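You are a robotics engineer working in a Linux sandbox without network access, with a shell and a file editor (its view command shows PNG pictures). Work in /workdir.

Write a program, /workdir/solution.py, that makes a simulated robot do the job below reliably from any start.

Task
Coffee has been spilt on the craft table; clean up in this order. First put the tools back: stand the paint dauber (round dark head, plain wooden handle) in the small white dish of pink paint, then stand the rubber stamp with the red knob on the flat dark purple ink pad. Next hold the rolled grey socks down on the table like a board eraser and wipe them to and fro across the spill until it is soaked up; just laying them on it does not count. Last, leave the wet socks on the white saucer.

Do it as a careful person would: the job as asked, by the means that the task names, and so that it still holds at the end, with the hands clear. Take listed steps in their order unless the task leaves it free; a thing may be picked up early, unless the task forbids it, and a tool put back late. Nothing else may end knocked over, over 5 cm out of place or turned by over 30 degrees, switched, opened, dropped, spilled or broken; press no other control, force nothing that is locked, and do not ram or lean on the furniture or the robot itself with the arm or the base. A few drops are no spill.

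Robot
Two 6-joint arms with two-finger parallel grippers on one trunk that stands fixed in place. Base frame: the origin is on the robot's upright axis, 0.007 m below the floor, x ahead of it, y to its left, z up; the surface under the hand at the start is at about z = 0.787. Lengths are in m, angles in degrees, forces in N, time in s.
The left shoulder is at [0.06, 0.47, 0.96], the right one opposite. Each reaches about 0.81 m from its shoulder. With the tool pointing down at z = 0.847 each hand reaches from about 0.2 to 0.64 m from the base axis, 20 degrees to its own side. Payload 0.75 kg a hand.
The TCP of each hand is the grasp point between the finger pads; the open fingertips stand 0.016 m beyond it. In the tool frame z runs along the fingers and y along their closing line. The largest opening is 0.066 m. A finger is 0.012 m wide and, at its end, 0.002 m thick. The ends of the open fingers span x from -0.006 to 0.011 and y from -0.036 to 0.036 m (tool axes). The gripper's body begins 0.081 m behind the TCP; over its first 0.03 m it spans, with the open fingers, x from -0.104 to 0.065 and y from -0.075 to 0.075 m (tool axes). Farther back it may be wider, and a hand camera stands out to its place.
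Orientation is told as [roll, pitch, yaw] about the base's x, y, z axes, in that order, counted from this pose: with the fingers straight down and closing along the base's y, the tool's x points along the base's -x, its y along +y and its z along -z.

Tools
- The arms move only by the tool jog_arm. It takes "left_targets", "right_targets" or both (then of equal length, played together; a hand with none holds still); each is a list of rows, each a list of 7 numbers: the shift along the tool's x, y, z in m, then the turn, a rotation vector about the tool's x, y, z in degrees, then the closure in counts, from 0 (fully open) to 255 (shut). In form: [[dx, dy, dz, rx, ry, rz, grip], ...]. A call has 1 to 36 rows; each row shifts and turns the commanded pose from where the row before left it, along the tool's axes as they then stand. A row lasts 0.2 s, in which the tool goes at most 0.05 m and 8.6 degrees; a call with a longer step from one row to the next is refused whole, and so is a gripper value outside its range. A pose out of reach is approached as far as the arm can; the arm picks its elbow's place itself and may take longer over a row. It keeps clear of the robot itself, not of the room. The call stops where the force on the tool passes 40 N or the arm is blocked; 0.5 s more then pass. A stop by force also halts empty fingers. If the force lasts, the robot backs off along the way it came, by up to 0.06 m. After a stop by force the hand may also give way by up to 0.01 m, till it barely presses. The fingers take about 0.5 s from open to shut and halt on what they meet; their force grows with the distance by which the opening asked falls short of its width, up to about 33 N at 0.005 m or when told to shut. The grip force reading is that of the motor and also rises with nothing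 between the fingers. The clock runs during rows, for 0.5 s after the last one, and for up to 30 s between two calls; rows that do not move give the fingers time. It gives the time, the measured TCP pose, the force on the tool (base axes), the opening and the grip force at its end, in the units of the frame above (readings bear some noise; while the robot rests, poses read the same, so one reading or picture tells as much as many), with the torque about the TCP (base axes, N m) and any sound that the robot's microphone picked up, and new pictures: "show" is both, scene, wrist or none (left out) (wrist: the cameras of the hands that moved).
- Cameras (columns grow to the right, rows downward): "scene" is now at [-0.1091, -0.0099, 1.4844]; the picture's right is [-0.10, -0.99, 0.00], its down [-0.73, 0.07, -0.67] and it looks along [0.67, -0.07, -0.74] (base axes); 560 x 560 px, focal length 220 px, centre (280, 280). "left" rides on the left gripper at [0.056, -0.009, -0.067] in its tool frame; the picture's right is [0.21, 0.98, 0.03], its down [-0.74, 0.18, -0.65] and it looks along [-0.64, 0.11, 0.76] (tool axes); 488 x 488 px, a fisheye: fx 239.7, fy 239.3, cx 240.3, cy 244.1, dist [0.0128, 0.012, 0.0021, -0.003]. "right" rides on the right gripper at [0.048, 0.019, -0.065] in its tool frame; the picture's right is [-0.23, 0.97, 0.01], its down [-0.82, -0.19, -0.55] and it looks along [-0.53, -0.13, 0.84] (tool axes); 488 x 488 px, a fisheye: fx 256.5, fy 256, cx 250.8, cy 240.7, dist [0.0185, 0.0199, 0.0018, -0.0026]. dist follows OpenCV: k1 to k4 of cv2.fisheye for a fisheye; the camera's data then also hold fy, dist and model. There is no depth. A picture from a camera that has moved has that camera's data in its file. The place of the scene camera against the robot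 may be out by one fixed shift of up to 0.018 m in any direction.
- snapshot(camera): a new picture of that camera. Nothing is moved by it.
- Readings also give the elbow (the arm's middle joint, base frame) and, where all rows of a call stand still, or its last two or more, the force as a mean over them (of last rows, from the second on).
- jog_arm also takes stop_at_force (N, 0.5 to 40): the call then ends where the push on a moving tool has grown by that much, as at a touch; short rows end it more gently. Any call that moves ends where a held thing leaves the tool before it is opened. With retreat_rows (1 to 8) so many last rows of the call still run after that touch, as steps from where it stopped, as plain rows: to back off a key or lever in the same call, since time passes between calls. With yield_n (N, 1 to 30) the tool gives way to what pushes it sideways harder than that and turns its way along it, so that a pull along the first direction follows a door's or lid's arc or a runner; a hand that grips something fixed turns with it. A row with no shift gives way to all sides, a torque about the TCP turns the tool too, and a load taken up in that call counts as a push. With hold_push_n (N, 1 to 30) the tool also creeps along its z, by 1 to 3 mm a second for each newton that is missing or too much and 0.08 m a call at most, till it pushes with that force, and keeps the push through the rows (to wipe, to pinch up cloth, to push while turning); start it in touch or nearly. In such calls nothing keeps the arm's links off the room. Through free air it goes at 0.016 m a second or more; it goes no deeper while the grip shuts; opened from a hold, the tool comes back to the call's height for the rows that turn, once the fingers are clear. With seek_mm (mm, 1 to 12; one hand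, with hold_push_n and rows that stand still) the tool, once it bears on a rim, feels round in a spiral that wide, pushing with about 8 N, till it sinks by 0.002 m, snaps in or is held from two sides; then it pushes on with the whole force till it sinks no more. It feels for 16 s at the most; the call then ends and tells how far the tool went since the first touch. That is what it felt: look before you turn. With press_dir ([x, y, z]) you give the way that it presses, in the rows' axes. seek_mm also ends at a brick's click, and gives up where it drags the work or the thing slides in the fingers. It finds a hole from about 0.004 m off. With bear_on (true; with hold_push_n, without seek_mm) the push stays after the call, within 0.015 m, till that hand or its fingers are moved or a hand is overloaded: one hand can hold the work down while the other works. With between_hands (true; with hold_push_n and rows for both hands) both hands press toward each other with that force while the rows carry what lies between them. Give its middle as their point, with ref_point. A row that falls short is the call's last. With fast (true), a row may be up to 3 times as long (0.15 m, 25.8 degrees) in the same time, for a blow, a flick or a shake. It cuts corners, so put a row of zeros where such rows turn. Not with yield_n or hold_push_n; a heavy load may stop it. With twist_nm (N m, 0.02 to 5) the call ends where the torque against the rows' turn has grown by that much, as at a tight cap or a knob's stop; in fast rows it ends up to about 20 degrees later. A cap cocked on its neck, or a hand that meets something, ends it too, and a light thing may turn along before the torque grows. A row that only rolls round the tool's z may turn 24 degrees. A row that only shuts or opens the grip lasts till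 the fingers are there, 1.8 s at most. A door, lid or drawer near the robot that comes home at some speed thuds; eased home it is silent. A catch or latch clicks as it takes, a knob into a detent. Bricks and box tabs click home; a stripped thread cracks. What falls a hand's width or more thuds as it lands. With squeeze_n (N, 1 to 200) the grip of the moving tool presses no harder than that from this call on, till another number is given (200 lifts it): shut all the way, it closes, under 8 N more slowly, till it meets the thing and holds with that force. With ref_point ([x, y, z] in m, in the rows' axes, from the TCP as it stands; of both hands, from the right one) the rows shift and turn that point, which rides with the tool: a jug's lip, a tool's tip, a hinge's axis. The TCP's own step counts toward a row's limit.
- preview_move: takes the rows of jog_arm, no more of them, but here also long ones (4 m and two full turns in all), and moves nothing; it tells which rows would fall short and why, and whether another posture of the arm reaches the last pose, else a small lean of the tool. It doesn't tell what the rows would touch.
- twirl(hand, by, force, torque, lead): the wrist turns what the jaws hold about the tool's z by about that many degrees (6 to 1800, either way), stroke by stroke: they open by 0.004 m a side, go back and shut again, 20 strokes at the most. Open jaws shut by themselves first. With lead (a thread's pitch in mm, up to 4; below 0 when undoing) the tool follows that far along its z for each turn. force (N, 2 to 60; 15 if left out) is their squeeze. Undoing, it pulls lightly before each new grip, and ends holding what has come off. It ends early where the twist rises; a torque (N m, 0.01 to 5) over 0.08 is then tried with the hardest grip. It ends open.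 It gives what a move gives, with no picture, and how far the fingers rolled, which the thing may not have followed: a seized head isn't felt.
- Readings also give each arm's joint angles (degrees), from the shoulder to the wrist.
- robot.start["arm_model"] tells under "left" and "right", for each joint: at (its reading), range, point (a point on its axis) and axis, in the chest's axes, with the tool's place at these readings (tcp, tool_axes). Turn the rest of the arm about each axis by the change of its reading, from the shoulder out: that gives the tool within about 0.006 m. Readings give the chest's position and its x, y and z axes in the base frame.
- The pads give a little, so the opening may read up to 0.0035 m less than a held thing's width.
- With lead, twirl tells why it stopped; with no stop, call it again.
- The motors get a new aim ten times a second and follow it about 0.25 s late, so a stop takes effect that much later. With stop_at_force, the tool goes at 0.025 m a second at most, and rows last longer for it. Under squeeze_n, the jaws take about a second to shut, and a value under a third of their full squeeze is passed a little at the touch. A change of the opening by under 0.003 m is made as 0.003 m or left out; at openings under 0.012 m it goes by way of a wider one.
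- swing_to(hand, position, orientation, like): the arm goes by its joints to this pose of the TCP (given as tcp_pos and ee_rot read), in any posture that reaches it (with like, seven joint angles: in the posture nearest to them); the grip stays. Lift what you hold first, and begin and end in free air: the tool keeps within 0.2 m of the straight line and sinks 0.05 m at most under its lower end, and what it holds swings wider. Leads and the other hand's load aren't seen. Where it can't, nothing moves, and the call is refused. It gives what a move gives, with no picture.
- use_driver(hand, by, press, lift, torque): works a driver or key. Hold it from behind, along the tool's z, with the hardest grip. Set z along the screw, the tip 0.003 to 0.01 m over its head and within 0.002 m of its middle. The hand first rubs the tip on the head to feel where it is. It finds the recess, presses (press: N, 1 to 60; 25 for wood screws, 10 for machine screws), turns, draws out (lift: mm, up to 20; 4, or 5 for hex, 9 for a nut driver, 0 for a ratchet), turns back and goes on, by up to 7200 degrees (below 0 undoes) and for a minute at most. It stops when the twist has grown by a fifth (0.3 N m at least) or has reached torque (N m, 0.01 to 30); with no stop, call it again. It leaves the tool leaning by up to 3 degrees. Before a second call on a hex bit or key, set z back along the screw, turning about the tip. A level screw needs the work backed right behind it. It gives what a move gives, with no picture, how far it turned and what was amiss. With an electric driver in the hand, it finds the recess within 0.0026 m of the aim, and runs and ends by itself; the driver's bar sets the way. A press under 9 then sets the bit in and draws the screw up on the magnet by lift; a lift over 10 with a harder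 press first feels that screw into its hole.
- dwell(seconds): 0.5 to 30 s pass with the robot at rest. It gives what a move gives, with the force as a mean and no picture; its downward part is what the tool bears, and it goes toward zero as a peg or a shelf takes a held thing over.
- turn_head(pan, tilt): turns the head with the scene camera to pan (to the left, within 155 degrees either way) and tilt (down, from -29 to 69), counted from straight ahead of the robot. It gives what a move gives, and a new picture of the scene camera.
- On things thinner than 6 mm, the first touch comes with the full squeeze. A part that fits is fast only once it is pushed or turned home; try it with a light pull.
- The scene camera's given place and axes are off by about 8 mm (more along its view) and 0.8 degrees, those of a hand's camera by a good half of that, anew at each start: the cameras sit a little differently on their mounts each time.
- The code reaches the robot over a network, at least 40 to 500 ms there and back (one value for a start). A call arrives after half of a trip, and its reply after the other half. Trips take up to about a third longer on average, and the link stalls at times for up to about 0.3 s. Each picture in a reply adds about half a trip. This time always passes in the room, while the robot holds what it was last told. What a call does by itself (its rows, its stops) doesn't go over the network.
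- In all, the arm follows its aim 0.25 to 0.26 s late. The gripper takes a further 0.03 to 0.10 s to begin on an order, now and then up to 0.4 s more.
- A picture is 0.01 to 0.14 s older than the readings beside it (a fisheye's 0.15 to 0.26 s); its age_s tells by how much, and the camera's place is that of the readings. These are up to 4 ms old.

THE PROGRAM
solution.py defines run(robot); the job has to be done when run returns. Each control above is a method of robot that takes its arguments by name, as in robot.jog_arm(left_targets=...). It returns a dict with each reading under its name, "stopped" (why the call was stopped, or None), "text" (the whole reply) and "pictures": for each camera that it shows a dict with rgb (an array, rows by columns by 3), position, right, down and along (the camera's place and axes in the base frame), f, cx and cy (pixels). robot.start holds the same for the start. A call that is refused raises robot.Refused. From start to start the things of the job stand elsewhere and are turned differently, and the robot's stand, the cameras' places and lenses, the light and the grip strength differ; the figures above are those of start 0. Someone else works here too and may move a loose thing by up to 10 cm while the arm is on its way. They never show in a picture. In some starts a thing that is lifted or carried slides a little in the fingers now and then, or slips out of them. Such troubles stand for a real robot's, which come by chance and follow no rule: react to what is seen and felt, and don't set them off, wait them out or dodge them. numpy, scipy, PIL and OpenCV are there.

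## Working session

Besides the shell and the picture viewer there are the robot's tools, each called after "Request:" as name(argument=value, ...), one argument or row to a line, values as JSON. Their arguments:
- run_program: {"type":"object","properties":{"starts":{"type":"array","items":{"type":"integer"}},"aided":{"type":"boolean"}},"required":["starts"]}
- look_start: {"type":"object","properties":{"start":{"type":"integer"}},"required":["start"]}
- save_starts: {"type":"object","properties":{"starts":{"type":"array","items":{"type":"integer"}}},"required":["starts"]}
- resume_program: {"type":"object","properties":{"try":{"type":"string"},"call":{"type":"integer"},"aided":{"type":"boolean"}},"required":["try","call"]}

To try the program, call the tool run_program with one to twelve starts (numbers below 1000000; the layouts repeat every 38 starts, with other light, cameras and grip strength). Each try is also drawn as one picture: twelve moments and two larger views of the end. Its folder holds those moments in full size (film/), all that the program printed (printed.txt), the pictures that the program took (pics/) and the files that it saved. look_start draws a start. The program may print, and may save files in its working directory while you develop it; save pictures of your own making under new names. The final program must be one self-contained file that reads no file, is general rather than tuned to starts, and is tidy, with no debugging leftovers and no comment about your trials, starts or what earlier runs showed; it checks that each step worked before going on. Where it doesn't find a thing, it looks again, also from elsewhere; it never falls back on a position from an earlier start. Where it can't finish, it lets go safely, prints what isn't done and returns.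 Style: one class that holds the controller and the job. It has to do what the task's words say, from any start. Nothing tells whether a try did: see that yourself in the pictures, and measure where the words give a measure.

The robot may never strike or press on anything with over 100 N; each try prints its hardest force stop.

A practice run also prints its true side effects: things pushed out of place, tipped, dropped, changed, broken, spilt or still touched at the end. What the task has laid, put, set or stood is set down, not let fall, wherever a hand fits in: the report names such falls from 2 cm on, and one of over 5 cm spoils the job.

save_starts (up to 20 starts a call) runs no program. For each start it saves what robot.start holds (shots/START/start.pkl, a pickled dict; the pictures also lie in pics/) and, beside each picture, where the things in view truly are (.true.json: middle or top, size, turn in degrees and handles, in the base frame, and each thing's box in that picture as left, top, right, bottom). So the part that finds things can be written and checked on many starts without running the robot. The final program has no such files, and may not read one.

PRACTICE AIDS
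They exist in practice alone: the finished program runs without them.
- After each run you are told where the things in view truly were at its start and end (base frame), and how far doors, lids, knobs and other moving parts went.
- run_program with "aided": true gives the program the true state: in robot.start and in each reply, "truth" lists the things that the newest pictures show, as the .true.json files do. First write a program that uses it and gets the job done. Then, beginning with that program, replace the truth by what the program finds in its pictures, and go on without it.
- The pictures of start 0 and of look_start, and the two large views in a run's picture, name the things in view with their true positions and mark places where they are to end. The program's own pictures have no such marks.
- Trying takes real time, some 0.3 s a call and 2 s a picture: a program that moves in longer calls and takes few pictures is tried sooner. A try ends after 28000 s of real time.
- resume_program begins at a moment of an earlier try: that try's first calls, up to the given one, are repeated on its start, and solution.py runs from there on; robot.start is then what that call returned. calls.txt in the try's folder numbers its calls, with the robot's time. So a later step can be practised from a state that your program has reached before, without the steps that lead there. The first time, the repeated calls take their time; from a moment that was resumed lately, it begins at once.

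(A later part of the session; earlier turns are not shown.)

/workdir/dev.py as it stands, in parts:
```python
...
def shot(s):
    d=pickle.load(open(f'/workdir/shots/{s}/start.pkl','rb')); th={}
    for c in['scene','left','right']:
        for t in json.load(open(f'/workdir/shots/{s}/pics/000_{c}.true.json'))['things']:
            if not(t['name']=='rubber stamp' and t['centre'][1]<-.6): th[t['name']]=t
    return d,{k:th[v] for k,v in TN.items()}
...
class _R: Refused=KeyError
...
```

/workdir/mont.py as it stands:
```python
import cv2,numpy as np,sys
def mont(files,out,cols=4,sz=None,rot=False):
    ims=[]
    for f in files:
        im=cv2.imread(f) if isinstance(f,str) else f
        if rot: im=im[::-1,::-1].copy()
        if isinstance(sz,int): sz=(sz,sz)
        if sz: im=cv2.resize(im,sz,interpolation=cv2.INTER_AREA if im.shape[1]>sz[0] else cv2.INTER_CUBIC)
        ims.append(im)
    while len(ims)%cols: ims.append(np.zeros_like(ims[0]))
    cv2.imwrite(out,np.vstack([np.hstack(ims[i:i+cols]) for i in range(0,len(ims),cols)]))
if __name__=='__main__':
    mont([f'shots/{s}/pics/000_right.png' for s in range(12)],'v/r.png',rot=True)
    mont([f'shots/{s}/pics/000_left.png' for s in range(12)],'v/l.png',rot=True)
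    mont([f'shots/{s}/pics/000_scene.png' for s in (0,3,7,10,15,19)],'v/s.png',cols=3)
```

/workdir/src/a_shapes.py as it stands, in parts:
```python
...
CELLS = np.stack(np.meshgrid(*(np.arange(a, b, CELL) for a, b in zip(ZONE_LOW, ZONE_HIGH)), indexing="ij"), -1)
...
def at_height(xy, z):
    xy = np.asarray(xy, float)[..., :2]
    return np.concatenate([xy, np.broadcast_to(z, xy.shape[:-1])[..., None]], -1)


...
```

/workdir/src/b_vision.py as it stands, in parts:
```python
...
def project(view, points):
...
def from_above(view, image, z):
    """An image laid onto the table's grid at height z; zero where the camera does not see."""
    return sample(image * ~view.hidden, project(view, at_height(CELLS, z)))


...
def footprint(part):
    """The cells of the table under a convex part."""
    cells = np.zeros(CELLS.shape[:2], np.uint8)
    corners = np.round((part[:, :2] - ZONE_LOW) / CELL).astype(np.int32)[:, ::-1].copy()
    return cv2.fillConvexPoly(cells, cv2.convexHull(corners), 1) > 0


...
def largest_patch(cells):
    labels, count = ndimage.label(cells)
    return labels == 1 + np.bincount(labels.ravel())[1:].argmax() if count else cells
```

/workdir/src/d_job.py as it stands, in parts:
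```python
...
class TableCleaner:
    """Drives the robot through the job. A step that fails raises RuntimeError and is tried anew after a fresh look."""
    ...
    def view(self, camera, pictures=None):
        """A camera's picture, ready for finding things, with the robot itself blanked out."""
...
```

```bash
cd /workdir && cat src/d_job.py
```

```text
# ---------------------------------------------------------------- the controller and the job

RELAY_COST = 2.5
ATTEMPTS = 10
WIPE_MARGINS = (0.018, 0.011, 0.005, 0.0, -0.006)
OPEN, SHUT = 0, 255
ROWS_A_CALL = 36


class TableCleaner:
    """Drives the robot through the job. A step that fails raises RuntimeError and is tried anew after a fresh look."""

    def __init__(self, robot):
        self.robot = robot
        self.reading = robot.start
        self.arms = {hand: SimpleNamespace(grip=OPEN, bias=-SAG, mount=np.zeros(3)) for hand in SIDES}
        for hand in SIDES:
            self.take_up_pose(hand)
        self.gains = {}
        self.things = {}
        self.lost = set(SHAPES)
        self.misses = {name: [] for name in SHAPES}
        self.shifts = {}
        self.held = None
        self.at_home = set()
        self.wet, self.spill, self.clutter, self.free = np.zeros((4, *CELLS.shape[:2]), bool)
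        self.wiping_begun = False
        self.wiping_rounds = dict.fromkeys(SIDES, 0)

    # ------------------------------------------------------------ moving

    def tcp(self, hand):
        return np.array(self.reading[f"{hand}_tcp_pos"]), turn("xyz", self.reading[f"{hand}_ee_rot"]) @ DOWN

    def pose(self, hand):
        return np.r_[self.tcp(hand)[0], self.arms[hand].goal[3:]]

    def opening(self, hand):
        return self.reading[f"{hand}_opening"]

    def holds(self, hand):
        return self.held is not None and self.held.hand == hand

    def take_up_pose(self, hand):
        """Go on from where the arm is read to be, which is its command at the start and after a stop."""
        arm = self.arms[hand]
        tcp, tool = self.tcp(hand)
        heading = wrap(bearing(tool[:, 1]) - 90 - bearing(tcp - SHOULDERS[hand])) + bearing(tcp - SHOULDERS[hand])
        fingers = tool[:, 2] @ turn("z", heading)
        arm.goal = np.r_[tcp, heading, np.degrees(np.arctan2(fingers[0], -fingers[2]))]
        arm.aim, arm.play = (tcp, tool), np.zeros(3)

    def rows_to(self, hand, pose):
        arm = self.arms[hand]
        (old_tcp, tool), arm.aim = arm.aim, with_lead(hand, pose, arm.bias + FRICTION * arm.play)
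        shift, rotation = arm.aim[0] - old_tcp, spin_of(tool.T @ arm.aim[1])
        count = int(max(length(shift) / 0.049, np.degrees(length(rotation)) / 8.5)) + 1
        return [[*(shift / count @ tool @ spin(rotation * row / count)).tolist(), *np.degrees(rotation / count).tolist(), arm.grip]
                for row in range(count)]

    def jog(self, hand, rows, show="none"):
        while rows:
            batch, rows = rows[:ROWS_A_CALL], rows[ROWS_A_CALL:]
            self.reading = self.robot.jog_arm(**{f"{hand}_targets": batch}, show="none" if rows else show)
            stopped = self.reading["stopped"] or ("out of reach" in self.reading["text"] and "the arm could not take a pose")
            if stopped:
                self.take_up_pose(hand)
            if self.holds(hand) and self.opening(hand) < SHAPES[self.held.name].grip_width[0]:
                self.let_go()
                raise RuntimeError("it slipped out of the fingers")
            if stopped or not rows and length(self.tcp(hand)[0] - self.arms[hand].aim[0]) > 0.045:
                raise RuntimeError(stopped or "the hand was held up on its way")
        return self.reading.get("pictures")

    def rest(self, hand, rows, show="none"):
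        return self.jog(hand, [[0, 0, 0, 0, 0, 0, self.arms[hand].grip]] * rows, show)

    def follow(self, hand, start, poses, show="none"):
        """Play one pose a row, with each joint's command led by its friction in the way that it turns."""
        arm = self.arms[hand]
        rows = []
        for pose, turned in zip(poses, np.diff(arm_angles(hand, np.array([start, *poses])), axis=0)):
            arm.play = np.clip(arm.play + np.clip(turned / 0.1, -1, 1), -1, 1)
            rows += self.rows_to(hand, pose)
        arm.goal = np.array(poses[-1])
        return self.jog(hand, rows + [[0, 0, 0, 0, 0, 0, arm.grip]] * (0 if show == "none" else 2), show)

    def travel(self, hand, poses, show):
        """Follow poses through free air, and learn from where the arm comes to rest."""
        pictures = self.follow(hand, self.pose(hand), poses, show)
        missing = arm_angles(hand, poses[-1]) - arm_angles(hand, self.pose(hand))
        self.arms[hand].bias = np.clip(self.arms[hand].bias + 0.7 * missing, -SAG - 1.2, -SAG + 1.2)
        return pictures

    def move(self, hand, *goals, stride=0.02, show="none"):
        stops = [self.pose(hand), *goals]
        return self.travel(hand, np.vstack([eased(hand, a, b, stride) for a, b in zip(stops, stops[1:])]), show)

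    @staticmethod
    def check_reach(hand, pose):
        if length(wrist_of(hand, pose)) > LONGEST_STRETCH - 0.002:
            raise RuntimeError("the place is further off than planned")

    def lower_to_touch(self, hand, pose):
        """Come down on `pose` in small steps until the held thing bears; friction stalls the arm too, but only briefly."""
        self.check_reach(hand, pose)
        arm, gap = self.arms[hand], SHAPES[self.held.name].carry_gap - 0.008
        self.follow(hand, self.pose(hand), eased(hand, self.pose(hand), pose + gap * RISE, 0.01))
        stalls = 0
        for rise in np.arange(gap - 0.004, -0.035, -0.004):
            before = self.pose(hand)[2]
            self.follow(hand, arm.goal, [pose + (rise + 0.002) * RISE, pose + rise * RISE])
            height, push = self.pose(hand)[2], self.reading[f"{hand}_ft_force"][2]
            stalls = stalls + 1 if before - height < 0.002 else 0
            if stalls and push > 14 or height - arm.goal[2] > 0.0045 and stalls >= (1 if height < pose[2] + 0.004 else 3):
                return
        raise RuntimeError("nothing bore it where it was to be set down")

    def set_grip(self, hand, grip):
        self.arms[hand].grip = grip
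        self.rest(hand, 3)

    def let_go(self):
        """Open the holding hand; the thing is next looked for where the hand had it."""
        hand, thing = self.held.hand, self.held_thing()
        self.enter(hand, thing)
        self.held = None
        self.set_grip(hand, OPEN)

    def park(self, hand):
        """Take an empty hand up and out of the scene camera's way."""
        arm = self.arms[hand]
        goal = np.array([0.33, SHOULDERS[hand][1], 1.05, 0, 0])
        if arm.grip == SHUT:
            self.set_grip(hand, OPEN)
        if length(arm.goal - goal) > 0.01:
            pose = self.pose(hand)
            self.move(hand, drawn_back(pose, max(ROUGH_TABLE_Z + 0.15 - pose[2], 0)), goal, stride=0.03)
        if arm.grip != OPEN:
            self.set_grip(hand, OPEN)

    def carry(self, goal, show="none"):
        """Take the held thing to a pose low over the table, round tall things where that saves lifting it over them."""
        hand, name = self.held.hand, self.held.name
        start, shift = self.pose(hand), self.shift(hand, goal)
        tops = ROUGH_TABLE_Z + shift[2] + SHAPES[name].carry_gap + ndimage.maximum_filter(self.heights(name), 9)
        load = np.vstack(body_of(self.held))
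        routes = []
        for bulge in (0, -0.04, -0.08, -0.12, 0.04, 0.08, 0.12):
            way = np.vstack([start, eased(hand, start, goal, 0.016, bulge)])
            points = np.concatenate([hand_points(way, self.opening(hand)).reshape(len(way), -1, 3),
                                     way[:, None, :3] + load @ tool_axes(way).swapaxes(1, 2)], 1)
            needed = way[:, 2] + (lookup(tops, points - shift) - points[..., 2]).max(1)
            needed[[0, -1]] = np.maximum(needed, way[:, 2])[[0, -1]]
            rows_apart = np.abs(np.subtract.outer(range(len(way)), range(len(way))))
            way[:, 2] = (needed - CLIMB * np.maximum(rows_apart - 1, 0)).max(1)
            unfit = ramp(wrist_bend(hand, way)[:, 0], 0.16, -0.5) + ramp(length(wrist_of(hand, way)), LONGEST_STRETCH, 0.62)
            routes.append((way[:, 2].mean() + 0.03 * edge_risk(way).mean() + 0.05 * abs(bulge) + 3 * unfit.max(), way))
        way = min(routes, key=lambda route: route[0])[1]
        if way[0, 2] > start[2] + 0.004:
            self.move(hand, way[0], stride=0.012)
        descent = eased(hand, way[-1], goal, 0.012) if way[-1, 2] > goal[2] + 0.001 else way[:0]
        return self.travel(hand, np.vstack([way[1:], descent]), show)

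    # ------------------------------------------------------------ looking

    def shift(self, hand, place):
        """What to add to a place on the scene camera's map to get the place at which a hand finds it."""
        if not self.shifts:
            return np.zeros(3)
        weights = [(1 if by == hand else 0.1) / (0.05 + length(at[:2] - place[:2])) ** 2 for (by, _), (at, _) in self.shifts.items()]
        return np.average([shift for _, shift in self.shifts.values()], axis=0, weights=weights)

    def held_thing(self):
        tcp, tool = self.tcp(self.held.hand)
        return thing_at(self.held.name, tcp + tool @ self.held.foot, tool @ self.held.axes)

    def hold(self, hand, thing):
        """Note how a thing sits in the hand, and with which tilt and on which point (its sole) it is to be set down."""
        tcp, tool = self.tcp(hand)
        tilt, lean = upright_tilt(thing, tool)
        sole, corners = thing.foot, np.vstack(body_of(thing))
        if lean > SELF_RIGHTING + 4:
            tilt, sole = self.pose(hand)[4], at_height(corners.mean(0), corners[:, 2].min())
        self.held = thing_at(thing.name, (thing.foot - tcp) @ tool, tool.T @ thing.axes)
        vars(self.held).update(hand=hand, tilt=tilt, sole=(sole - tcp) @ tool, stands=sole is thing.foot)

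    def enter(self, hand, thing):
        """Put a thing on the map, as a hand has found it."""
        foot = thing.foot - self.shift(hand, thing.foot)
        upright = thing_at(thing.name, at_height(foot, ROUGH_TABLE_Z), turn("z", bearing(thing.axes[:, 0])))
        self.things[thing.name] = thing_at(thing.name, foot, thing.axes) if has_fallen(thing) else upright
        self.lost.discard(thing.name)

    def view(self, camera, pictures=None):
        """A camera's picture, ready for finding things, with the robot itself blanked out."""
        picture = (pictures or self.robot.snapshot(camera=camera)["pictures"])[camera]
        if camera not in self.gains:
            self.gains[camera] = white_balance(np.asarray(picture["rgb"], np.uint8))
        if camera == "scene":
            view = make_view(picture, self.gains[camera], 0)
            parts = [part for hand in SIDES for part in arm_parts(hand, self.reading[f"{hand}_elbow"], *self.tcp(hand))]
            view.hidden |= silhouette(view, parts + (body_of(self.held_thing()) if self.held else []), 7)
        else:
            tcp, tool = self.tcp(camera)
            view = make_view(picture, self.gains[camera], tool @ self.arms[camera].mount)
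            finger = np.vstack([FINGER, FINGER_ROOT]) + (0, self.opening(camera) / 2, 0)
            view.hidden |= silhouette(view, [tcp + finger * (1, side, 1) @ tool.T for side in (1, -1)], 2)
        view.hidden |= meet_level(view, view.rays, STAND_TOP)[..., 0] < STAND_EDGE
        return view

    def calibrate(self, hand):
        """Find the hand camera's true place and its colour cast, with the open fingers seen against the room."""
        pictures = self.robot.start["pictures"]
        picture = pictures[hand] if hand in pictures else self.robot.snapshot(camera=hand)["pictures"][hand]
        self.gains[hand] = white_balance(np.asarray(picture["rgb"], np.uint8))
        mount, contrast = mount_error(picture, *self.tcp(hand))
        if contrast > 0.3:
            self.arms[hand].mount = mount

    def level_of(self, name):
        return ROUGH_TABLE_Z + (SHAPES[SHAPES[name].home].seat if name in self.at_home else 0)

    def update_things(self, view):
        """Enter what the scene camera shows in the map; tell for each thing if it is there, moved, gone or hidden."""
        states = {name: "gone" for name in SHAPES if not self.held or name != self.held.name}
        for look in (self.confirm, self.seek):
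            for name in [name for name, state in states.items() if state == "gone"]:
                states[name] = look(view, name)
                if states[name] != "gone":
                    view.hidden |= silhouette(view, body_of(self.things[name]), 1)
        return states

    def confirm(self, view, name):
        if name in self.lost:
            return "gone"
        old = thing_at(name, at_height(self.things[name].foot, self.level_of(name)), self.things[name].axes)
        hidden = view.hidden[silhouette(view, [point_of(old, part) for part in SHAPES[name].coloured])]
        if hidden.sum() >= 0.4 * hidden.size or has_fallen(old):
            return "hidden"
        thing = fit(view, old)
        if thing.match < GOOD_MATCH or length(thing.foot - old.foot) > (0.04 if name in self.at_home else 0.02):
            return "gone"
        self.things[name] = thing
        return "there"

    def seek(self, view, name):
        allowed = sum((around(miss, 0.03) for miss in self.misses[name]), np.zeros(self.free.shape)) < 2
        if name in self.things:
            allowed &= around(self.things[name].foot, 0.17) & (distance_from(self.free) < SHAPES[name].extent)
        thing = find(view, name, self.level_of(name), allowed)
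        if not thing or thing.in_view < 0.6 or thing.match < SURE_MATCH or not lookup(allowed, thing.foot[None])[0]:
            return "gone"
        self.things[name] = thing
        self.lost.discard(name)
        return "moved"

    def update_table(self, view):
        """Map where the table is wet, free or cluttered; what is hidden stays as it was last seen."""
        seen = from_above(view, np.ones(view.hidden.shape), ROUGH_TABLE_Z) > 0.99
        coffee, bare = (from_above(view, mask, ROUGH_TABLE_Z) > 0.5 for mask in (view.masks["coffee"], view.bare))
        if not self.wiping_begun:
            self.spill = ndimage.binary_fill_holes(largest_patch(ndimage.binary_opening(coffee | self.wet & ~seen, iterations=2)))
        self.wet = np.where(seen, coffee, self.wet) & (distance_from(self.spill) < 0.025)
        self.clutter = ndimage.binary_opening(np.where(seen, ~bare, self.clutter), iterations=2) & ~self.spill
        self.free = ndimage.binary_closing(np.where(seen, bare, self.free))

    def draw_aside(self, hand):
        """Hold a thing out of the scene camera's way, over a free part of the table on its hand's side."""
        middle = CELLS[self.spill].mean(0)[1] if self.spill.any() else 0
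        self.carry(self.resting_pose((0.4, middle + 0.29 * SIDES[hand])) + SHAPES[self.held.name].carry_gap * RISE)

    def survey(self):
        """Clear the view and map the table; things that are not found are searched for from elsewhere."""
        for hand in sorted(SIDES, key=self.holds):
            self.draw_aside(hand) if self.holds(hand) else self.park(hand)
        for pan in (None, None, 0, -25, 15):
< truncated lines 280-411 >
...p(space, 0.04, 0.005) ** 2 + NEVER * (space < 0.005) + edge_risk(CELLS)
        if name in TOOLS:
            penalties += 5 * ramp(distance_from(self.wet), 0.05, 0.02) + 2 * edge_risk(CELLS) + ramp(space, 0.08, 0.03)
        wanted = wanted & (np.indices(wanted.shape) % 4 == 0).all(0)
        return at_height(CELLS[wanted], ROUGH_TABLE_Z), penalties[wanted]

    def resting_pose(self, near):
        """The pose that sets the held thing on a free spot close to `near`."""
        hand, name = self.held.hand, self.held.name
        spots, penalties = self.free_spots(name, around(np.array(near), 0.25))
        shift = self.shift(hand, np.array(near))
        poses = self.easiest_poses(spots + shift)
        penalties = penalties + np.abs(poses[:, 3] - bearing(spots + shift - SHOULDERS[hand])) / 15
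        return poses[np.argmin(penalties + grip_costs(hand, poses, self.room(name), shift) + 25 * length(spots[:, :2] - near))]

    def relay_grips(self, hand, name, tilts, room):
        """For each tilt, the best free spot at which the other hand can take the thing over: cost and pose."""
        spots, penalties = self.free_spots(name, (np.abs(CELLS[..., 1]) < 0.22) & (CELLS[..., 0] < 0.6))
        usable = penalties < penalties.min() + 12
        spots, along = spots[usable], None if SHAPES[name].is_round else 90
        taker, few_tilts = other_hand(hand), np.arange(5, SHAPES[name].most_tilt + 1, 10)
        home = SHAPES[name].home
        onward = self.grips(taker, name, spots, few_tilts, room, along)[0]
        onward = onward + self.grips(taker, name, self.place_of(home).foot + SHAPES[home].seat * UP, few_tilts, room)[0]
        costs, poses = self.grips(hand, name, spots, tilts, room, along)
        costs = costs + (RELAY_COST + penalties[usable] + onward.min(1))[:, None]
        if name == "socks" and self.may_wipe(hand):
            costs = costs + 5 * (self.wet_beyond(hand, tilts) & self.wet_beyond(taker, 20)).any(1)
        return costs.min(0), poses[costs.argmin(0), np.arange(len(tilts))]

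    def errand_options(self, hand, thing):
        """Grips on a standing thing, each with what the whole errand then costs."""
        form = SHAPES[thing.name]
        room, tilts = self.room(thing.name, form.home), np.arange(0, form.most_tilt + 1, 5)
        costs, poses = self.grips(hand, thing.name, thing.foot, tilts, room, None if form.is_round else bearing(thing.axes[:, 0]))
        fair = costs[0] < min(costs.min() + 8, NEVER)
        if fair.any():
            onward = [plan(hand, thing.name, tilts[fair], room)[0] for plan in (self.home_grips, self.relay_grips)]
            yield from zip(costs[0, fair] + np.min(onward, 0), poses[0, fair])

    def righting_options(self, hand, thing):
        """Grips on a fallen tool, with their costs; those with which it can only be laid elsewhere cost more."""
        shift, outward = self.shift(hand, thing.foot), bearing(thing.foot - SHOULDERS[hand])
        thing, room = thing_at(thing.name, thing.foot + shift, thing.axes), self.room(thing.name)
        for heading in outward + wrap(bearing(thing.axes[:, 2]) + np.array([0, 180]) - outward):
            for tilt in range(-35, 41, 5):
                pose = grip_on(thing, heading, tilt)
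                lean = upright_tilt(thing, tool_axes(pose))[1]
                cost = grip_costs(hand, pose, room, shift, SHAPES[thing.name].grip_width[1] + NARROW_PLAY)
                yield cost + (0.15 * lean if lean <= SELF_RIGHTING else 10), pose

    def plan_pick(self, name):
        """The hand and the pose with which the thing is best taken."""
        thing = self.place_of(name)
        options = self.righting_options if has_fallen(thing) else self.errand_options
        cost, pose, hand = min(((*option, hand) for hand in SIDES for option in options(hand, thing)),
                               key=lambda option: option[0], default=(NEVER, None, None))
        if cost >= NEVER:
            raise LookupError("no way was found to reach it or its place")
        return hand, pose

    def plan_strokes(self, margin):
        """Lines of poses that wipe what this hand can reach, keeping the socks `margin` away from other things."""
        hand = self.held.hand
        shift = self.shift(hand, CELLS[self.spill].mean(0))

        def poses_at(places):
            return self.easiest_poses(at_height(places, ROUGH_TABLE_Z) + shift)

        near = distance_from(self.wet) < 0.09
        poses = poses_at(CELLS[near])
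        standing = self.heights("socks") > 0
        gaps = distance_from(standing) - distance_from(~standing)
        socks = poses[:, None, :3] + body_of(self.held)[0] @ tool_axes(poses).swapaxes(1, 2)
        hand_room = lookup(self.room("socks"), hand_points(poses, self.opening(hand)) - shift + 0.003 * UP).min((1, 2))
        allowed = near.copy()
        allowed[near] = (strain(hand, poses) < NEVER) & (lookup(gaps, socks - shift).min(1) > margin) & (hand_room > 0.01)
        if not allowed.any():
            return []
        distance, nearest = ndimage.distance_transform_edt(~allowed, CELL, return_indices=True)
        wet = self.wet & (distance < 0.045)
        groups, count = ndimage.label(distance_from(wet) < 0.025)
        strokes = []
        for group in range(1, count + 1):
            line = wiping_lanes(CELLS[wet & (groups == group)], (SHOULDERS[hand] - shift)[:2])
            cells = tuple(np.clip(np.round((line - ZONE_LOW) / CELL).astype(int), 0, np.array(wet.shape) - 1).T)
            line = np.where(allowed[cells][:, None], line, CELLS[nearest[0][cells], nearest[1][cells]])
            pieces = np.split(line, 1 + np.flatnonzero(length(np.diff(line, axis=0)) > 0.045))
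            strokes += [poses_at(piece) for piece in pieces if length(np.ptp(piece, axis=0)) > 0.015]
        return strokes

    def holding_poses(self, places, headings):
        """The poses in which the held thing rests on the given places."""
        poses = np.stack(np.broadcast_arrays(*np.moveaxis(places, -1, 0), headings, self.held.tilt), -1)
        poses[..., :3] -= tool_axes(poses) @ self.held.sole
        return poses

    def easiest_poses(self, places):
        """Holding poses that head straight out from the shoulder, or as little aside as the wrist needs."""
        hand, places = self.held.hand, places[:, None]
        twists = np.arange(0 if self.held.stands else 70, 136, 5)
        poses = self.holding_poses(places, bearing(places - SHOULDERS[hand]) + SIDES[hand] * twists)
        return poses[np.arange(len(poses)), np.argmin(strain(hand, poses) + twists / 80, 1)]

    # ------------------------------------------------------------ the steps

    def approach(self, hand, name, pose):
        self.park(other_hand(hand))
        pictures = self.move(hand, pose + 0.04 * RISE, pose, stride=0.03, show="both")
        return self.sight(hand, self.view(hand, pictures), name, self.check_unmoved(pictures))

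    def pick(self, name):
        """Steer the fingers round a thing by the hand's camera and take it."""
        form = SHAPES[name]
        if not self.shifts:
            hand = nearer_hand(self.place_of(name).foot)
            self.approach(hand, name, lookout(hand, self.place_of(name).foot))
        hand, pose = self.plan_pick(name)
        thing = self.approach(hand, name, drawn_back(pose, 0.08))

        def goal_at(rise):
            goal = grip_on(thing, *pose[3:])
            goal[2] = max(goal[2], ROUGH_TABLE_Z + self.shift(hand, goal)[2] + 0.003)
            return drawn_back(goal, rise)

        self.check_reach(hand, goal_at(0))
        for rise, tolerance in ((0.04, 0.005), (0.028 if has_fallen(thing) else 0, 0.004 if name in TOOLS else 0.012)):
            for _ in range(4):
                thing = self.sight_again(self.view(hand, self.move(hand, goal_at(rise), stride=0.012, show="wrist")), thing)
                if length((goal_at(rise) - self.pose(hand))[:3] * (1, 1, 0.7)) < tolerance:
                    break
        if has_fallen(thing):
            self.set_grip(hand, round(SHUT * (1 - (form.grip_width[1] + NARROW_PLAY) / (2 * OPEN_HALF))))
            self.follow(hand, self.pose(hand), eased(hand, self.pose(hand), goal_at(0), 0.006))
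        off_middle = self.tcp(hand)[0] - goal_at(0)[:3]
        self.set_grip(hand, SHUT)
        if not form.grip_width[0] < self.opening(hand) < form.grip_width[1]:
            raise RuntimeError("the fingers did not close on it")
        closing_line = self.tcp(hand)[1][:, 1]
        self.hold(hand, thing_at(name, thing.foot + closing_line * (off_middle @ closing_line), thing.axes))

    def set_down(self, pose):
        """Lower the held thing until it bears, open the hand and draw it back; the pictures from there."""
        hand = self.held.hand
        self.lower_to_touch(hand, pose)
        self.follow(hand, self.pose(hand), [self.pose(hand)])
        self.let_go()
        return self.move(hand, drawn_back(self.pose(hand), 0.07), stride=0.012, show="wrist")

    def put_at(self, place, heading):
        hand, name = self.held.hand, self.held.name
        pictures = self.carry(self.holding_poses(place, heading) + SHAPES[name].carry_gap * RISE, show="both")
        self.check_unmoved(pictures)
        if name in TOOLS and self.held.stands:
            self.check_hold(self.view(hand, pictures))
        self.set_down(self.holding_poses(place, heading))

    def put_by(self):
        """Set the held thing on a free spot in easy reach, upright if the grip allows it."""
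        shoulder = SHOULDERS[self.held.hand][:2]
        pose = self.resting_pose(shoulder + 0.48 * unit(self.pose(self.held.hand)[:2] - shoulder))
        self.put_at(pose[:3] + tool_axes(pose) @ self.held.sole, pose[3])

    def deliver(self):
        """Set the held thing down in its place, or else where it can be taken anew by a hand that gets it there."""
        hand, name = self.held.hand, self.held.name
        form, room = SHAPES[name], self.room(name, SHAPES[name].home)
        (home_cost, home_pose), (relay_cost, relay_pose) = (plan(hand, name, np.array([self.held.tilt]), room)
                                                            for plan in (self.home_grips, self.relay_grips))
        if has_fallen(self.held_thing()) or min(home_cost[0], relay_cost[0]) >= NEVER:
            return self.put_by()
        goes_home = home_cost[0] <= relay_cost[0]
        pose = home_pose[0] if goes_home else relay_pose[0]
        foot, heading = pose[:3] + tool_axes(pose) @ PINCH - form.grip_height * UP, pose[3]
        if goes_home and name in TOOLS:
            self.stand_at_home(foot, heading)
        else:
            self.put_at(foot, heading)
        if goes_home:
            self.at_home.add(name)
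            self.things[name].foot = self.things[form.home].foot

    def stand_at_home(self, foot, heading):
        """Stand the held tool on the middle of its seat, as the hand's camera shows both, and see that it stays so."""
        hand, name = self.held.hand, self.held.name
        home = SHAPES[name].home
        pictures = self.carry(drawn_back(self.holding_poses(foot, heading), 0.02) + 0.022 * RISE, show="both")
        unmoved, view = self.check_unmoved(pictures), self.view(hand, pictures)
        self.check_hold(view)
        hide_behind(view, self.held_thing(), home, 5)
        seat = self.sight(hand, view, home, unmoved)
        foot = point_of(seat, SHAPES[home].seat * UP)
        pose = self.holding_poses(foot, heading)
        self.check_reach(hand, pose)
        self.move(hand, pose + 0.032 * RISE, stride=0.012)
        view = self.view(hand, self.set_down(pose))
        tool = self.sight_again(view, thing_at(name, foot, np.eye(3)))
        hide_behind(view, tool, home, 3)
        if lean_of(tool) > 18 or length((tool.foot - self.sight_again(view, seat).foot)[:2]) > SHAPES[home].leeway:
            raise RuntimeError(f"it does not stand well on the {home}")

    def is_soaked_up(self):
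        return self.wiping_begun and self.wet.sum() <= 0.015 * self.spill.sum()

    def may_wipe(self, hand):
        return self.wet.sum() > 1 and self.wiping_rounds[hand] < len(WIPE_MARGINS)

    def wipe(self):
        """Rub the held socks over the wet places, look, and go over what is left."""
        hand = self.held.hand
        while self.may_wipe(hand):
            strokes = self.plan_strokes(WIPE_MARGINS[self.wiping_rounds[hand]])
            for stroke in strokes:
                self.check_unmoved(self.carry(stroke[0] + SHAPES["socks"].carry_gap * RISE, show="scene"))
                self.wiping_begun = True
                self.lower_to_touch(hand, stroke[0])
                lowest = self.pose(hand)[2] - 0.006
                for piece in np.array_split(stroke, len(stroke) // 24 + 1):
                    piece[:, :2] -= WIPE_SPLAY * unit(piece[:, :2] - SHOULDERS[hand][:2])
                    piece[:, 2] = max(self.pose(hand)[2], lowest) - WIPE_PRESS
                    self.follow(hand, self.arms[hand].goal, piece)
            self.wiping_rounds[hand] += 1
            if strokes:
                self.survey()

    def work(self):
        """Do the first thing that is not yet done, over and over, each time from a fresh look at the table."""
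        name, attempts = ERRANDS[0], dict.fromkeys(ERRANDS, 0)
        while attempts[name] < ATTEMPTS:
            try:
                self.survey()
                if len(self.at_home) == len(ERRANDS):
                    return
                if not self.held:
                    name = next(name for name in ERRANDS if name not in self.at_home)
                    self.pick(name)
                if name == "socks":
                    self.wipe()
                self.deliver()
            except (RuntimeError, self.robot.Refused) as setback:
                print(f"{name}: {setback}")
            except LookupError as dead_end:
                print(f"{name}: {dead_end}")
                attempts[name] += ATTEMPTS // 3
            attempts[name] += 1

    def clear_hands(self):
        """Set down whatever is still held, on a free spot or else straight below, and take both hands away."""
        def set_down_here():
            self.set_down(self.pose(self.held.hand) - SHAPES[self.held.name].carry_gap * RISE)

        for release in (self.put_by, set_down_here, set_down_here, self.let_go):
            with suppress(RuntimeError, self.robot.Refused):
                if self.held:
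                    release()
        for hand in SIDES:
            with suppress(RuntimeError, self.robot.Refused):
                self.park(hand)

    def run(self):
        for hand in SIDES:
            self.calibrate(hand)
        self.work()
        self.clear_hands()
        undone = [f"the {name} not on the {SHAPES[name].home}" for name in ERRANDS if name not in self.at_home]
        undone += [] if self.is_soaked_up() else ["the coffee not soaked up"]
        print("Not done: " + "; ".join(undone) if undone else "Done.")


def run(robot):
    TableCleaner(robot).run()
```

```bash
cd /workdir && sed -n 275,415p src/d_job.py; cat debug_tail.py; cat t20.py
```

```text
    def survey(self):
        """Clear the view and map the table; things that are not found are searched for from elsewhere."""
        for hand in sorted(SIDES, key=self.holds):
            self.draw_aside(hand) if self.holds(hand) else self.park(hand)
        for pan in (None, None, 0, -25, 15):
            view = self.view("scene", None if pan is None else self.robot.turn_head(pan=pan, tilt=50)["pictures"])
            self.lost |= {name for name, state in self.update_things(view).items() if state == "gone"}
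            self.update_table(view)
            if len(self.things) == len(SHAPES) and self.spill.any():
                break
        for name in sorted(self.lost):
            self.search_with_hands(name)
        self.at_home = {name for name in self.at_home if self.is_over_home(name)}

    def is_over_home(self, name):
        home = SHAPES[name].home
        if self.lost & {name, home} or has_fallen(self.things[name]):
            return False
        return length((self.things[name].foot - self.things[home].foot)[:2]) < SHAPES[home].leeway + 0.01

    def search_with_hands(self, name):
        """Look down on the table from place after place, beginning where the thing was last seen."""
        def look_at(place, radius):
            view = self.view(hand, self.move(hand, lookout(hand, place), stride=0.03, show="wrist"))
            thing = find_any_way_up(view, name, ROUGH_TABLE_Z + self.shift(hand, place)[2], around(place, radius))
            return thing if thing and thing.match > GOOD_MATCH else None

        last = self.things[name].foot[:2] if name in self.things else np.array([0.42, -0.1])
        places = [np.array([x, y]) for x in (0.33, 0.52) for y in np.arange(-0.6, 0.5, 0.15)]
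        for place in [last, *sorted(places, key=lambda place: length(place - last))[:6 if name in self.things else None]]:
            hand = other_hand(self.held.hand) if self.held else nearer_hand(place)
            if not self.held:
                self.park(other_hand(hand))
            elif hand != nearer_hand(place):
                continue
            glimpse = look_at(place, 0.2)
            found = glimpse and look_at(glimpse.foot, 0.08)
            if found and found.in_view > 0.7:
                self.enter(hand, found)
                break
        else:
            self.things.pop(name, None)
        for hand in SIDES:
            if not self.holds(hand):
                self.park(hand)

    def place_of(self, name):
        if name in self.lost:
            raise LookupError(f"the {name} was not found")
        return self.things[name]

    def check_unmoved(self, pictures):
        """Make sure that the plan still fits the table; the names of the things that are seen in their places."""
        states = self.update_things(self.view("scene", pictures))
        for name, state in states.items():
            if state == "moved":
                raise RuntimeError(f"the {name} has moved")
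        return {name for name, state in states.items() if state == "there"}

    def sight(self, hand, view, name, unmoved):
        """Find a mapped thing with a hand's camera, and note how far off the map is there."""
        mapped = self.place_of(name)
        shift = self.shift(hand, mapped.foot)
        expected = thing_at(name, mapped.foot + shift, mapped.axes)
        finder = find_any_way_up if has_fallen(mapped) else find
        thing = finder(view, name, ROUGH_TABLE_Z + shift[2], around(expected.foot, 0.1), expected)
        if not thing or thing.match < GOOD_MATCH or not (has_fallen(mapped) or stands_on(thing, ROUGH_TABLE_Z + shift[2])):
            self.misses[name].append(mapped.foot)
            self.lost.add(name)
            raise RuntimeError(f"the hand's camera does not show the {name} where it was expected")
        surprise = length(thing.foot - expected.foot)
        doubted_before = any(length(miss - mapped.foot) < 0.01 for miss in self.misses[name])
        if has_fallen(mapped):
            self.enter(hand, thing)
            if thing.axes[:, 2] @ mapped.axes[:, 2] < 0.95 or surprise > 0.03:
                raise RuntimeError(f"the {name} lies differently than was thought")
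        elif self.shifts and surprise < 0.035 or name in unmoved or doubted_before:
            self.shifts[hand, name] = mapped.foot, thing.foot - mapped.foot
        else:
            self.misses[name].append(mapped.foot)
            raise RuntimeError(f"the {name} may have moved")
        return thing

    def sight_again(self, view, thing):
        again = refit(view, thing)
        if again.match < (FAIR_MATCH if has_fallen(thing) else GOOD_MATCH) or length(again.foot - thing.foot) > 0.035:
            raise RuntimeError(f"the {thing.name} is no longer where it was")
        return again

    def check_hold(self, view):
        """See if the held tool has slid in the fingers; like colours behind it can blur its outline, so doubt a small gain."""
        before = fit(view, self.held_thing(), stages=())
        now = fit(view, before)
        if now.match > min(CLEAN_MATCH, max(before.match + 0.12, GOOD_MATCH)):
            self.hold(self.held.hand, now)

    # ------------------------------------------------------------ planning

    def heights(self, *without):
        """How high things stand on each cell of the map."""
        heights = 0.035 * self.clutter
        heights[CELLS[..., 0] + self.shift(None, np.array([STAND_EDGE, 0]))[0] < STAND_EDGE] = STAND_TOP - ROUGH_TABLE_Z
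        for name, thing in self.things.items():
            for part in body_of(thing) if name not in without else []:
                heights = np.maximum(heights, footprint(part) * (part[:, 2].max() - ROUGH_TABLE_Z))
        return heights

    def room(self, *without):
        """The distance from each point over the table to the nearest thing."""
        return ndimage.distance_transform_edt(self.heights(*without)[..., None] <= np.arange(0, 0.15, CELL)) * CELL

    def grips(self, hand, name, feet, tilts, room, along=None):
        """For each foot and tilt, the cost of the best heading and its pose; `along` fixes the heading's line."""
        feet = np.atleast_2d(feet)
        shift = self.shift(hand, feet.mean(0))
        outward = bearing(feet - SHOULDERS[hand])[:, None, None]
        twists = np.arange(-75, 76, 15) if along is None else wrap(along + np.array([0, 180]) - outward)
        poses = grip_poses(name, feet[:, None, None] + shift, outward + twists, np.array(tilts)[:, None])
        costs = grip_costs(hand, poses, room, shift)
        return costs.min(-1), np.take_along_axis(poses, costs.argmin(-1)[..., None, None], -2)[..., 0, :]

    def wet_beyond(self, hand, tilts):
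        """For each tilt, the wet cells that the socks cannot reach in that hand."""
        reach = PLANNED_STRETCH + 0.015 + HAND * np.sin(np.radians(tilts))
        return length(CELLS[self.wet] - SHOULDERS[hand][:2]) > np.atleast_1d(reach)[:, None]

    def home_grips(self, hand, name, tilts, room):
        home = SHAPES[name].home
        costs, poses = self.grips(hand, name, self.place_of(home).foot + SHAPES[home].seat * UP, tilts, room)
        if name == "socks" and self.may_wipe(other_hand(hand)):
            costs = costs + 20 * (self.wet_beyond(hand, tilts).any(1) | (not self.may_wipe(hand) and not self.is_soaked_up()))
        return costs[0], poses[0]

    def free_spots(self, name, wanted):
        """Spots among the wanted cells on which a thing can wait, and a penalty for each: crowded, wet or near the edge."""
        space = distance_from(~self.free | (self.heights(name) > 0)) - (0.03 if name in TOOLS else 0.04)
        penalties = 8 * ramp(space, 0.04, 0.005) ** 2 + NEVER * (space < 0.005) + edge_risk(CELLS)
        if name in TOOLS:
            penalties += 5 * ramp(distance_from(self.wet), 0.05, 0.02) + 2 * edge_risk(CELLS) + ramp(space, 0.08, 0.03)
        wanted = wanted & (np.indices(wanted.shape) % 4 == 0).all(0)
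        return at_height(CELLS[wanted], ROUGH_TABLE_Z), penalties[wanted]


# ================= development only
def run(robot):
    import pickle, time, traceback
    np.set_printoptions(precision=3, suppress=True, linewidth=220)
    TN = {'dauber':'paint dauber','stamp':'rubber stamp','socks':'rolled socks','dish':'dish of pink paint','pad':'ink pad','saucer':'saucer'}
    out = open('trace.txt', 'w'); log = []; truth = {}; depth = [0]; maps = []
    def say(*a): print(' ' * depth[0], *a, file=out, flush=True)
    def note(r, what):
        for t in r.get('truth', []):
            if not (t['name'] == 'rubber stamp' and t['centre'][1] < -.6): truth[t['name']] = t
        log.append(dict(what=what, r={k: v for k, v in r.items() if k not in ('pictures', 'truth')}, truth=dict(truth),
                        pics={c: {k: v for k, v in p.items() if k != 'rgb'} for c, p in (r.get('pictures') or {}).items()}))
    class Proxy:
        start = robot.start; Refused = robot.Refused
        def __getattr__(s, n):
            def call(**kw):
                r = getattr(robot, n)(**kw); note(r, n)
                extra = [l for l in r['text'].split('\n') if not l.startswith(('left_','right_','chest','head','time','right joints','left joints','stops so far','stopped in'))]
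                if n != 'snapshot' and (r['stopped'] or extra): say('!!', len(log) - 1, n, r['stopped'], extra)
                return r
            return call
    note(robot.start, 'start')
    job = TableCleaner(Proxy())
    def fmt(x):
        if isinstance(x, SimpleNamespace) and hasattr(x, 'foot'):
            t = truth.get(TN[x.name]); e = ''
            if t: e = f" err {((x.foot - [*t['centre'][:2], t['foot_top_z'][0]]) * 1000).round()} truetilt {t['tilt']}"
            return f"<{x.name} {x.foot} m{x.match:.2f} v{x.in_view:.2f} lean {lean_of(x):.0f} yaw {bearing(x.axes[:, 0]):.0f}{e}>"
        if isinstance(x, (SimpleNamespace, dict)): return '.'
        if isinstance(x, np.ndarray): return str(x) if x.size < 7 else f'arr{x.shape}'
        if isinstance(x, (list, tuple)): return '(' + ' '.join(map(fmt, x)) + ')'
        return str(x)
    def trace(name, enter):
        f = getattr(job, name)
        def g(*a, **k):
            if enter: say(f"#{len(log) - 1} t{job.reading['time']} > {name}", *map(fmt, a))
            depth[0] += 1
            try: r = f(*a, **k)
            except Exception as e: say('xx', name, repr(e)); raise
            finally: depth[0] -= 1
            if name == 'follow':
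                h = a[0]; arm = job.arms[h]
                say(f"#{len(log) - 1} {h[0]} to {arm.goal} miss {((job.pose(h) - arm.goal)[:3] * 1000).round(1)} play {arm.play.round(1)} bias {arm.bias.round(2)} F{length(np.array(job.reading[h + '_ft_force'])):.0f} op {job.opening(h)}")
            elif name == 'update_things':
                say(f"#{len(log) - 1} scene", *[f"{n[:3]}:{s}" + (f"{job.things[n].match:.2f}" if s in ('there', 'moved') else '') for n, s in r.items()]); [say('    ', fmt(job.things[n])) for n, s in r.items() if s == 'moved']
            elif name == 'update_table':
                say('wet', job.wet.sum(), 'of', job.spill.sum()); maps.append((len(log) - 1, job.wet, job.spill, job.clutter, job.free, dict(job.things)))
            elif name == 'plan_strokes':
                say('strokes', fmt(r)); maps.append((len(log) - 1, [s.copy() for s in r]))
            elif name == 'check_hold': say(f'#{len(log) - 1} held', fmt(job.held_thing()), 'tilt', round(job.held.tilt), job.held.foot)
            elif not enter: say(f"#{len(log) - 1} {name} =", fmt(r))
            return r
        setattr(job, name, g)
    for n in 'survey pick deliver wipe lower_to_touch let_go set_grip search_with_hands put_by'.split():
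        if hasattr(job, n): trace(n, True)
    for n in 'follow update_things update_table sight sight_again plan_pick plan_strokes check_hold'.split(): trace(n, False)
    try:
        globals().get('EXPERIMENT', lambda j, say, truth: j.run())(job, say, truth)
    except Exception:
        traceback.print_exc(); say(traceback.format_exc())
    finally:
        say('mounts', {h: a.mount for h, a in job.arms.items()}, 'cpu', time.process_time(), 'time', job.reading['time'])
        pickle.dump(dict(log=log, maps=maps, gains=job.gains, mounts={h: a.mount for h, a in job.arms.items()}), open('log.pkl', 'wb'))
# first identification: margin of the true thing over the best look-alike
from dev import *
from dev import _R
from multiprocessing import Pool
import os
def one(src):
    if isinstance(src,int):
        d,th=shot(src); r=_R(); r.start=d; v=TableCleaner(r).view('scene',d['pictures'])
    else:
        D=load(src); i=D['maps'][0][0]; v=view_at(D,i,'scene'); th={n:D['log'][i]['truth'][N] for n,N in TN.items()}
    out=[]
    for n,T in th.items():
        c=np.array(T['centre']); t=find(v,n,.78,around(c,.07)); f=find(v,n,.78,~around(c,.09)); g=find(v,n,.78,around(c,9))
        if f and t and length(f.foot-t.foot)<.03: f=None
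        out.append((src,n,t,t and merit(v,t),f,f and merit(v,f),g))
        if t: v.hidden|=silhouette(v,body_of(t),1)
    return out
if __name__=='__main__':
    S=[r[5:] for r in sorted(glob.glob('runs/008*')+glob.glob('runs/011*'))]+sorted(map(int,os.listdir('shots')))
    R=sum(Pool(2).map(one,S,1),[])
    for n in SHAPES:
        X=[r for r in R if r[1]==n]; F=sorted([r for r in X if r[4]],key=lambda r:-r[5]); T=sorted([r for r in X if r[2] and r[2].in_view>.9],key=lambda r:r[3])
        print(n,'true',len(T),[(r[0],f'{r[2].match:.2f}/{r[3]:.2f}') for r in T[:4]],'\n   false',[(r[0],f'{r[4].match:.2f}/{r[5]:.2f}',r[4].foot[:2].round(2).tolist()) for r in F[:4]],'\n   wrong',[r[0] for r in T if not r[6] or length(r[6].foot-r[2].foot)>.02],'unseen',[r[0] for r in X if isinstance(r[0],str) and not(r[2] and r[2].in_view>.9)])
```

```bash
cd /workdir && cat dev.py summ.py; ls; nproc
```

```text
import glob,pickle,json,time,sys
from mont import mont
for f in sorted(glob.glob('/workdir/src/[a-z]_*.py')): exec(compile(open(f).read(),f,'exec'))
np.set_printoptions(precision=3,suppress=True,linewidth=200)
TN={'dauber':'paint dauber','stamp':'rubber stamp','socks':'rolled socks','dish':'dish of pink paint','pad':'ink pad','saucer':'saucer'}
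def rpose(r,h): return np.array(r[h+'_tcp_pos']),turn('xyz',r[h+'_ee_rot'])@np.diag([-1.,1,-1])
def shot(s):
    d=pickle.load(open(f'/workdir/shots/{s}/start.pkl','rb')); th={}
    for c in['scene','left','right']:
        for t in json.load(open(f'/workdir/shots/{s}/pics/000_{c}.true.json'))['things']:
            if not(t['name']=='rubber stamp' and t['centre'][1]<-.6): th[t['name']]=t
    return d,{k:th[v] for k,v in TN.items()}
def draw(view,things,txt=''):
    im=view.rgb[...,::-1].copy()
    im[view.hidden]=im[view.hidden]*.7+(60,0,0)
    for t in things:
        if t is None: continue
        F=SHAPES[t.name]
        for parts,col in[([*F.masking]+([F.window] if F.window is not None else []),(255,255,0)),(F.coloured,(0,255,0))]:
            m=silhouette(view,[point_of(t,p*t.size) for p in parts]).astype(np.uint8)
            cv2.drawContours(im,cv2.findContours(m,cv2.RETR_LIST,cv2.CHAIN_APPROX_NONE)[0],-1,col,1)
    if view.lens is not None: im=im[::-1,::-1].copy()
    cv2.putText(im,txt,(3,16),0,.55,(255,255,255),2)
    return im
def lean(t): return np.degrees(np.arccos(np.clip(t.axes[2,2],-1,1)))
class _R: Refused=KeyError
def load(run):
    run=glob.glob(f'/workdir/runs/{run}')[0]
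    D=pickle.load(open(run+'/log.pkl','rb'))
    for c in('scene','left','right'):
        fs=sorted(glob.glob(f'{run}/pics/*_{c}.png')); es=[e for e in D['log'] if c in e['pics']]
        assert len(fs)==len(es),(len(fs),len(es))
        for f,e in zip(fs,es): e['pics'][c]['file']=f
    return D
def job_at(D,i):
    r=_R(); r.start=[e['r'] for e in D['log'][:i+1] if 'right_tcp_pos' in e['r']][-1]
    j=TableCleaner(r); j.gains=D['gains']
    for h in SIDES: j.arms[h].mount=D['mounts'][h]
    return j
def view_at(D,i,c=None):
    P=D['log'][i]['pics']; c=c or [k for k in P if k!='scene'][0]
    return job_at(D,i).view(c,{c:dict(P[c],rgb=cv2.imread(P[c]['file'])[...,::-1])})
def true_at(D,i,n):
    T=D['log'][i]['truth'][TN[n]]
    return thing_at(n,[*T['centre'][:2],T['foot_top_z'][0]],turn('z',T['yaw']+90*(n=='socks')))
def map_pic(m,strokes=()):
    _,wet,spill,clutter,free,things=m
    im=np.zeros((*wet.shape,3),np.uint8); im[free]=(120,170,200); im[spill]=(150,200,150); im[clutter]=(90,90,90); im[wet]=(20,40,160)
    for t in things.values():
        for p in body_of(t): im[footprint(p)&~ndimage.binary_erosion(footprint(p))]=(255,255,0)
    im=cv2.resize(im,None,fx=6,fy=6,interpolation=cv2.INTER_NEAREST)
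    for s in strokes: cv2.polylines(im,[((s[:,:2]-ZONE_LOW)/CELL*6+3)[:,::-1].astype(np.int32)],False,(255,0,255),1)
    return im[::-1,::-1][:,int(.25/CELL*6):int(.95/CELL*6)].copy()
def crop(D,i,p,r=70,c='scene'):
    v=view_at(D,i,c); x,y=project(v,np.array(p,float)).astype(int)
    return cv2.resize(v.rgb[max(y-r,0):y+r,max(x-r,0):x+r,::-1],(560,560),interpolation=cv2.INTER_CUBIC)
from dev import *
import re,os
for run in sorted(glob.glob(f'/workdir/runs/{sys.argv[1]}*'),key=lambda r:(r.split('_')[0],int(r.split('start')[1]))):
    D=pickle.load(open(run+'/log.pkl','rb')); T=open(run+'/trace.txt').read()
    low={}
    for n,m in re.findall(r'sight\w* = <(\w+) .*? m([\d.]+)',T): low[n[:3]]=min(low.get(n[:3],9),float(m))
    sl={}
    for n,m in re.findall(r'(\w\w\w):(?:there|moved)([\d.]+)',T): sl[n]=min(sl.get(n,9),float(m))
    o=f"{os.path.basename(run)} t{D['log'][-1]['r'].get('time') or D['log'][-2]['r'].get('time')} picks {''.join(x[:2]+' ' for x in re.findall(r'> pick (.+)',T))}wet {[int(x) for x in re.findall(r'wet (.+) of',T) if int(x)<700]} Fmax {max(map(int,re.findall(r' F([0-9]+) op',T)))} lowhand { {k:v for k,v in low.items() if v<.85} } lowscene { {k:v for k,v in sl.items() if v<.75} } gone {re.findall(r'(...):gone',T)}"
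    tr=D['log'][-1]['truth']
    if tr:
        first={}
        for e in D['log']:
            for k,v in e['truth'].items(): first.setdefault(k,v)
        C=lambda t,n:np.array(t[TN[n]]['centre'][:2])
        o+=' off '+str([int(length(C(tr,n)-C(tr,SHAPES[n].home))*1000) for n in ERRANDS])+' pushed '+str({k:int(length(np.subtract(v['centre'],first[k]['centre']))*1000) for k,v in tr.items() if k in('dish of pink paint','ink pad','saucer','label maker') and length(np.subtract(v['centre'],first[k]['centre']))>.0025})
    print(o)
    L=[re.sub(r'RuntimeError|; the commanded pose.*?one|\(the readings are.*?\)','',l.strip())[:130] for l in T.split('\n') if re.match(r' *(!!|Traceback)| {2}xx',l) and "None ['stops so far" not in l]
    for l in L[:6]: print('    ',l)
    if len(L)>6: print('     ...',len(L))
base.py
build.sh
colstat.py
debug_tail.py
dev.py
dump.py
e1.py
ed.py
exp1.py
exp2.py
exp3.py
fing.py
jumps.py
meas.py
mont.py
motion.py
pics
runs
shots
solution.py
src
src_v1
start0
summ.py
t1.py
t10.py
t11.py
t12.py
t13.py
t14.py
t15.py
t16.py
t17.py
t18.py
t19.py
t2.py
t20.py
t3.py
t4.py
t5.py
t6.py
t7.py
t8.py
t9.py
tr.py
v
2
```

```bash
cd /workdir && cat > t21.py <<'EOF'
from dev import *
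from dev import _R
import os
ims=[]
for s in [14,19,3,53,56,88]:
    d,th=shot(s); r=_R(); r.start=d; j=TableCleaner(r); v=j.view('scene',d['pictures'])
    bare=ndimage.binary_opening(from_above(v,v.bare,.78)>.5,iterations=2)
    tab=footprint(CELLS[largest_patch(bare)])
    im=v.rgb[...,::-1].copy()
    e=tab&~ndimage.binary_erosion(tab)
    for x,y in project(v,at_height(CELLS[e],.78)).astype(int):
        if 0<=x<560 and 0<=y<560: im[y,x]=(0,255,0)
    ims.append(cv2.resize(im[190:420,100:540],None,fx=1.6,fy=1.6))
cv2.imwrite('v/a.png',np.vstack([np.hstack(ims[i:i+2]) for i in (0,2,4)]))
EOF
python3 t21.py
```

```text
(no output)
```

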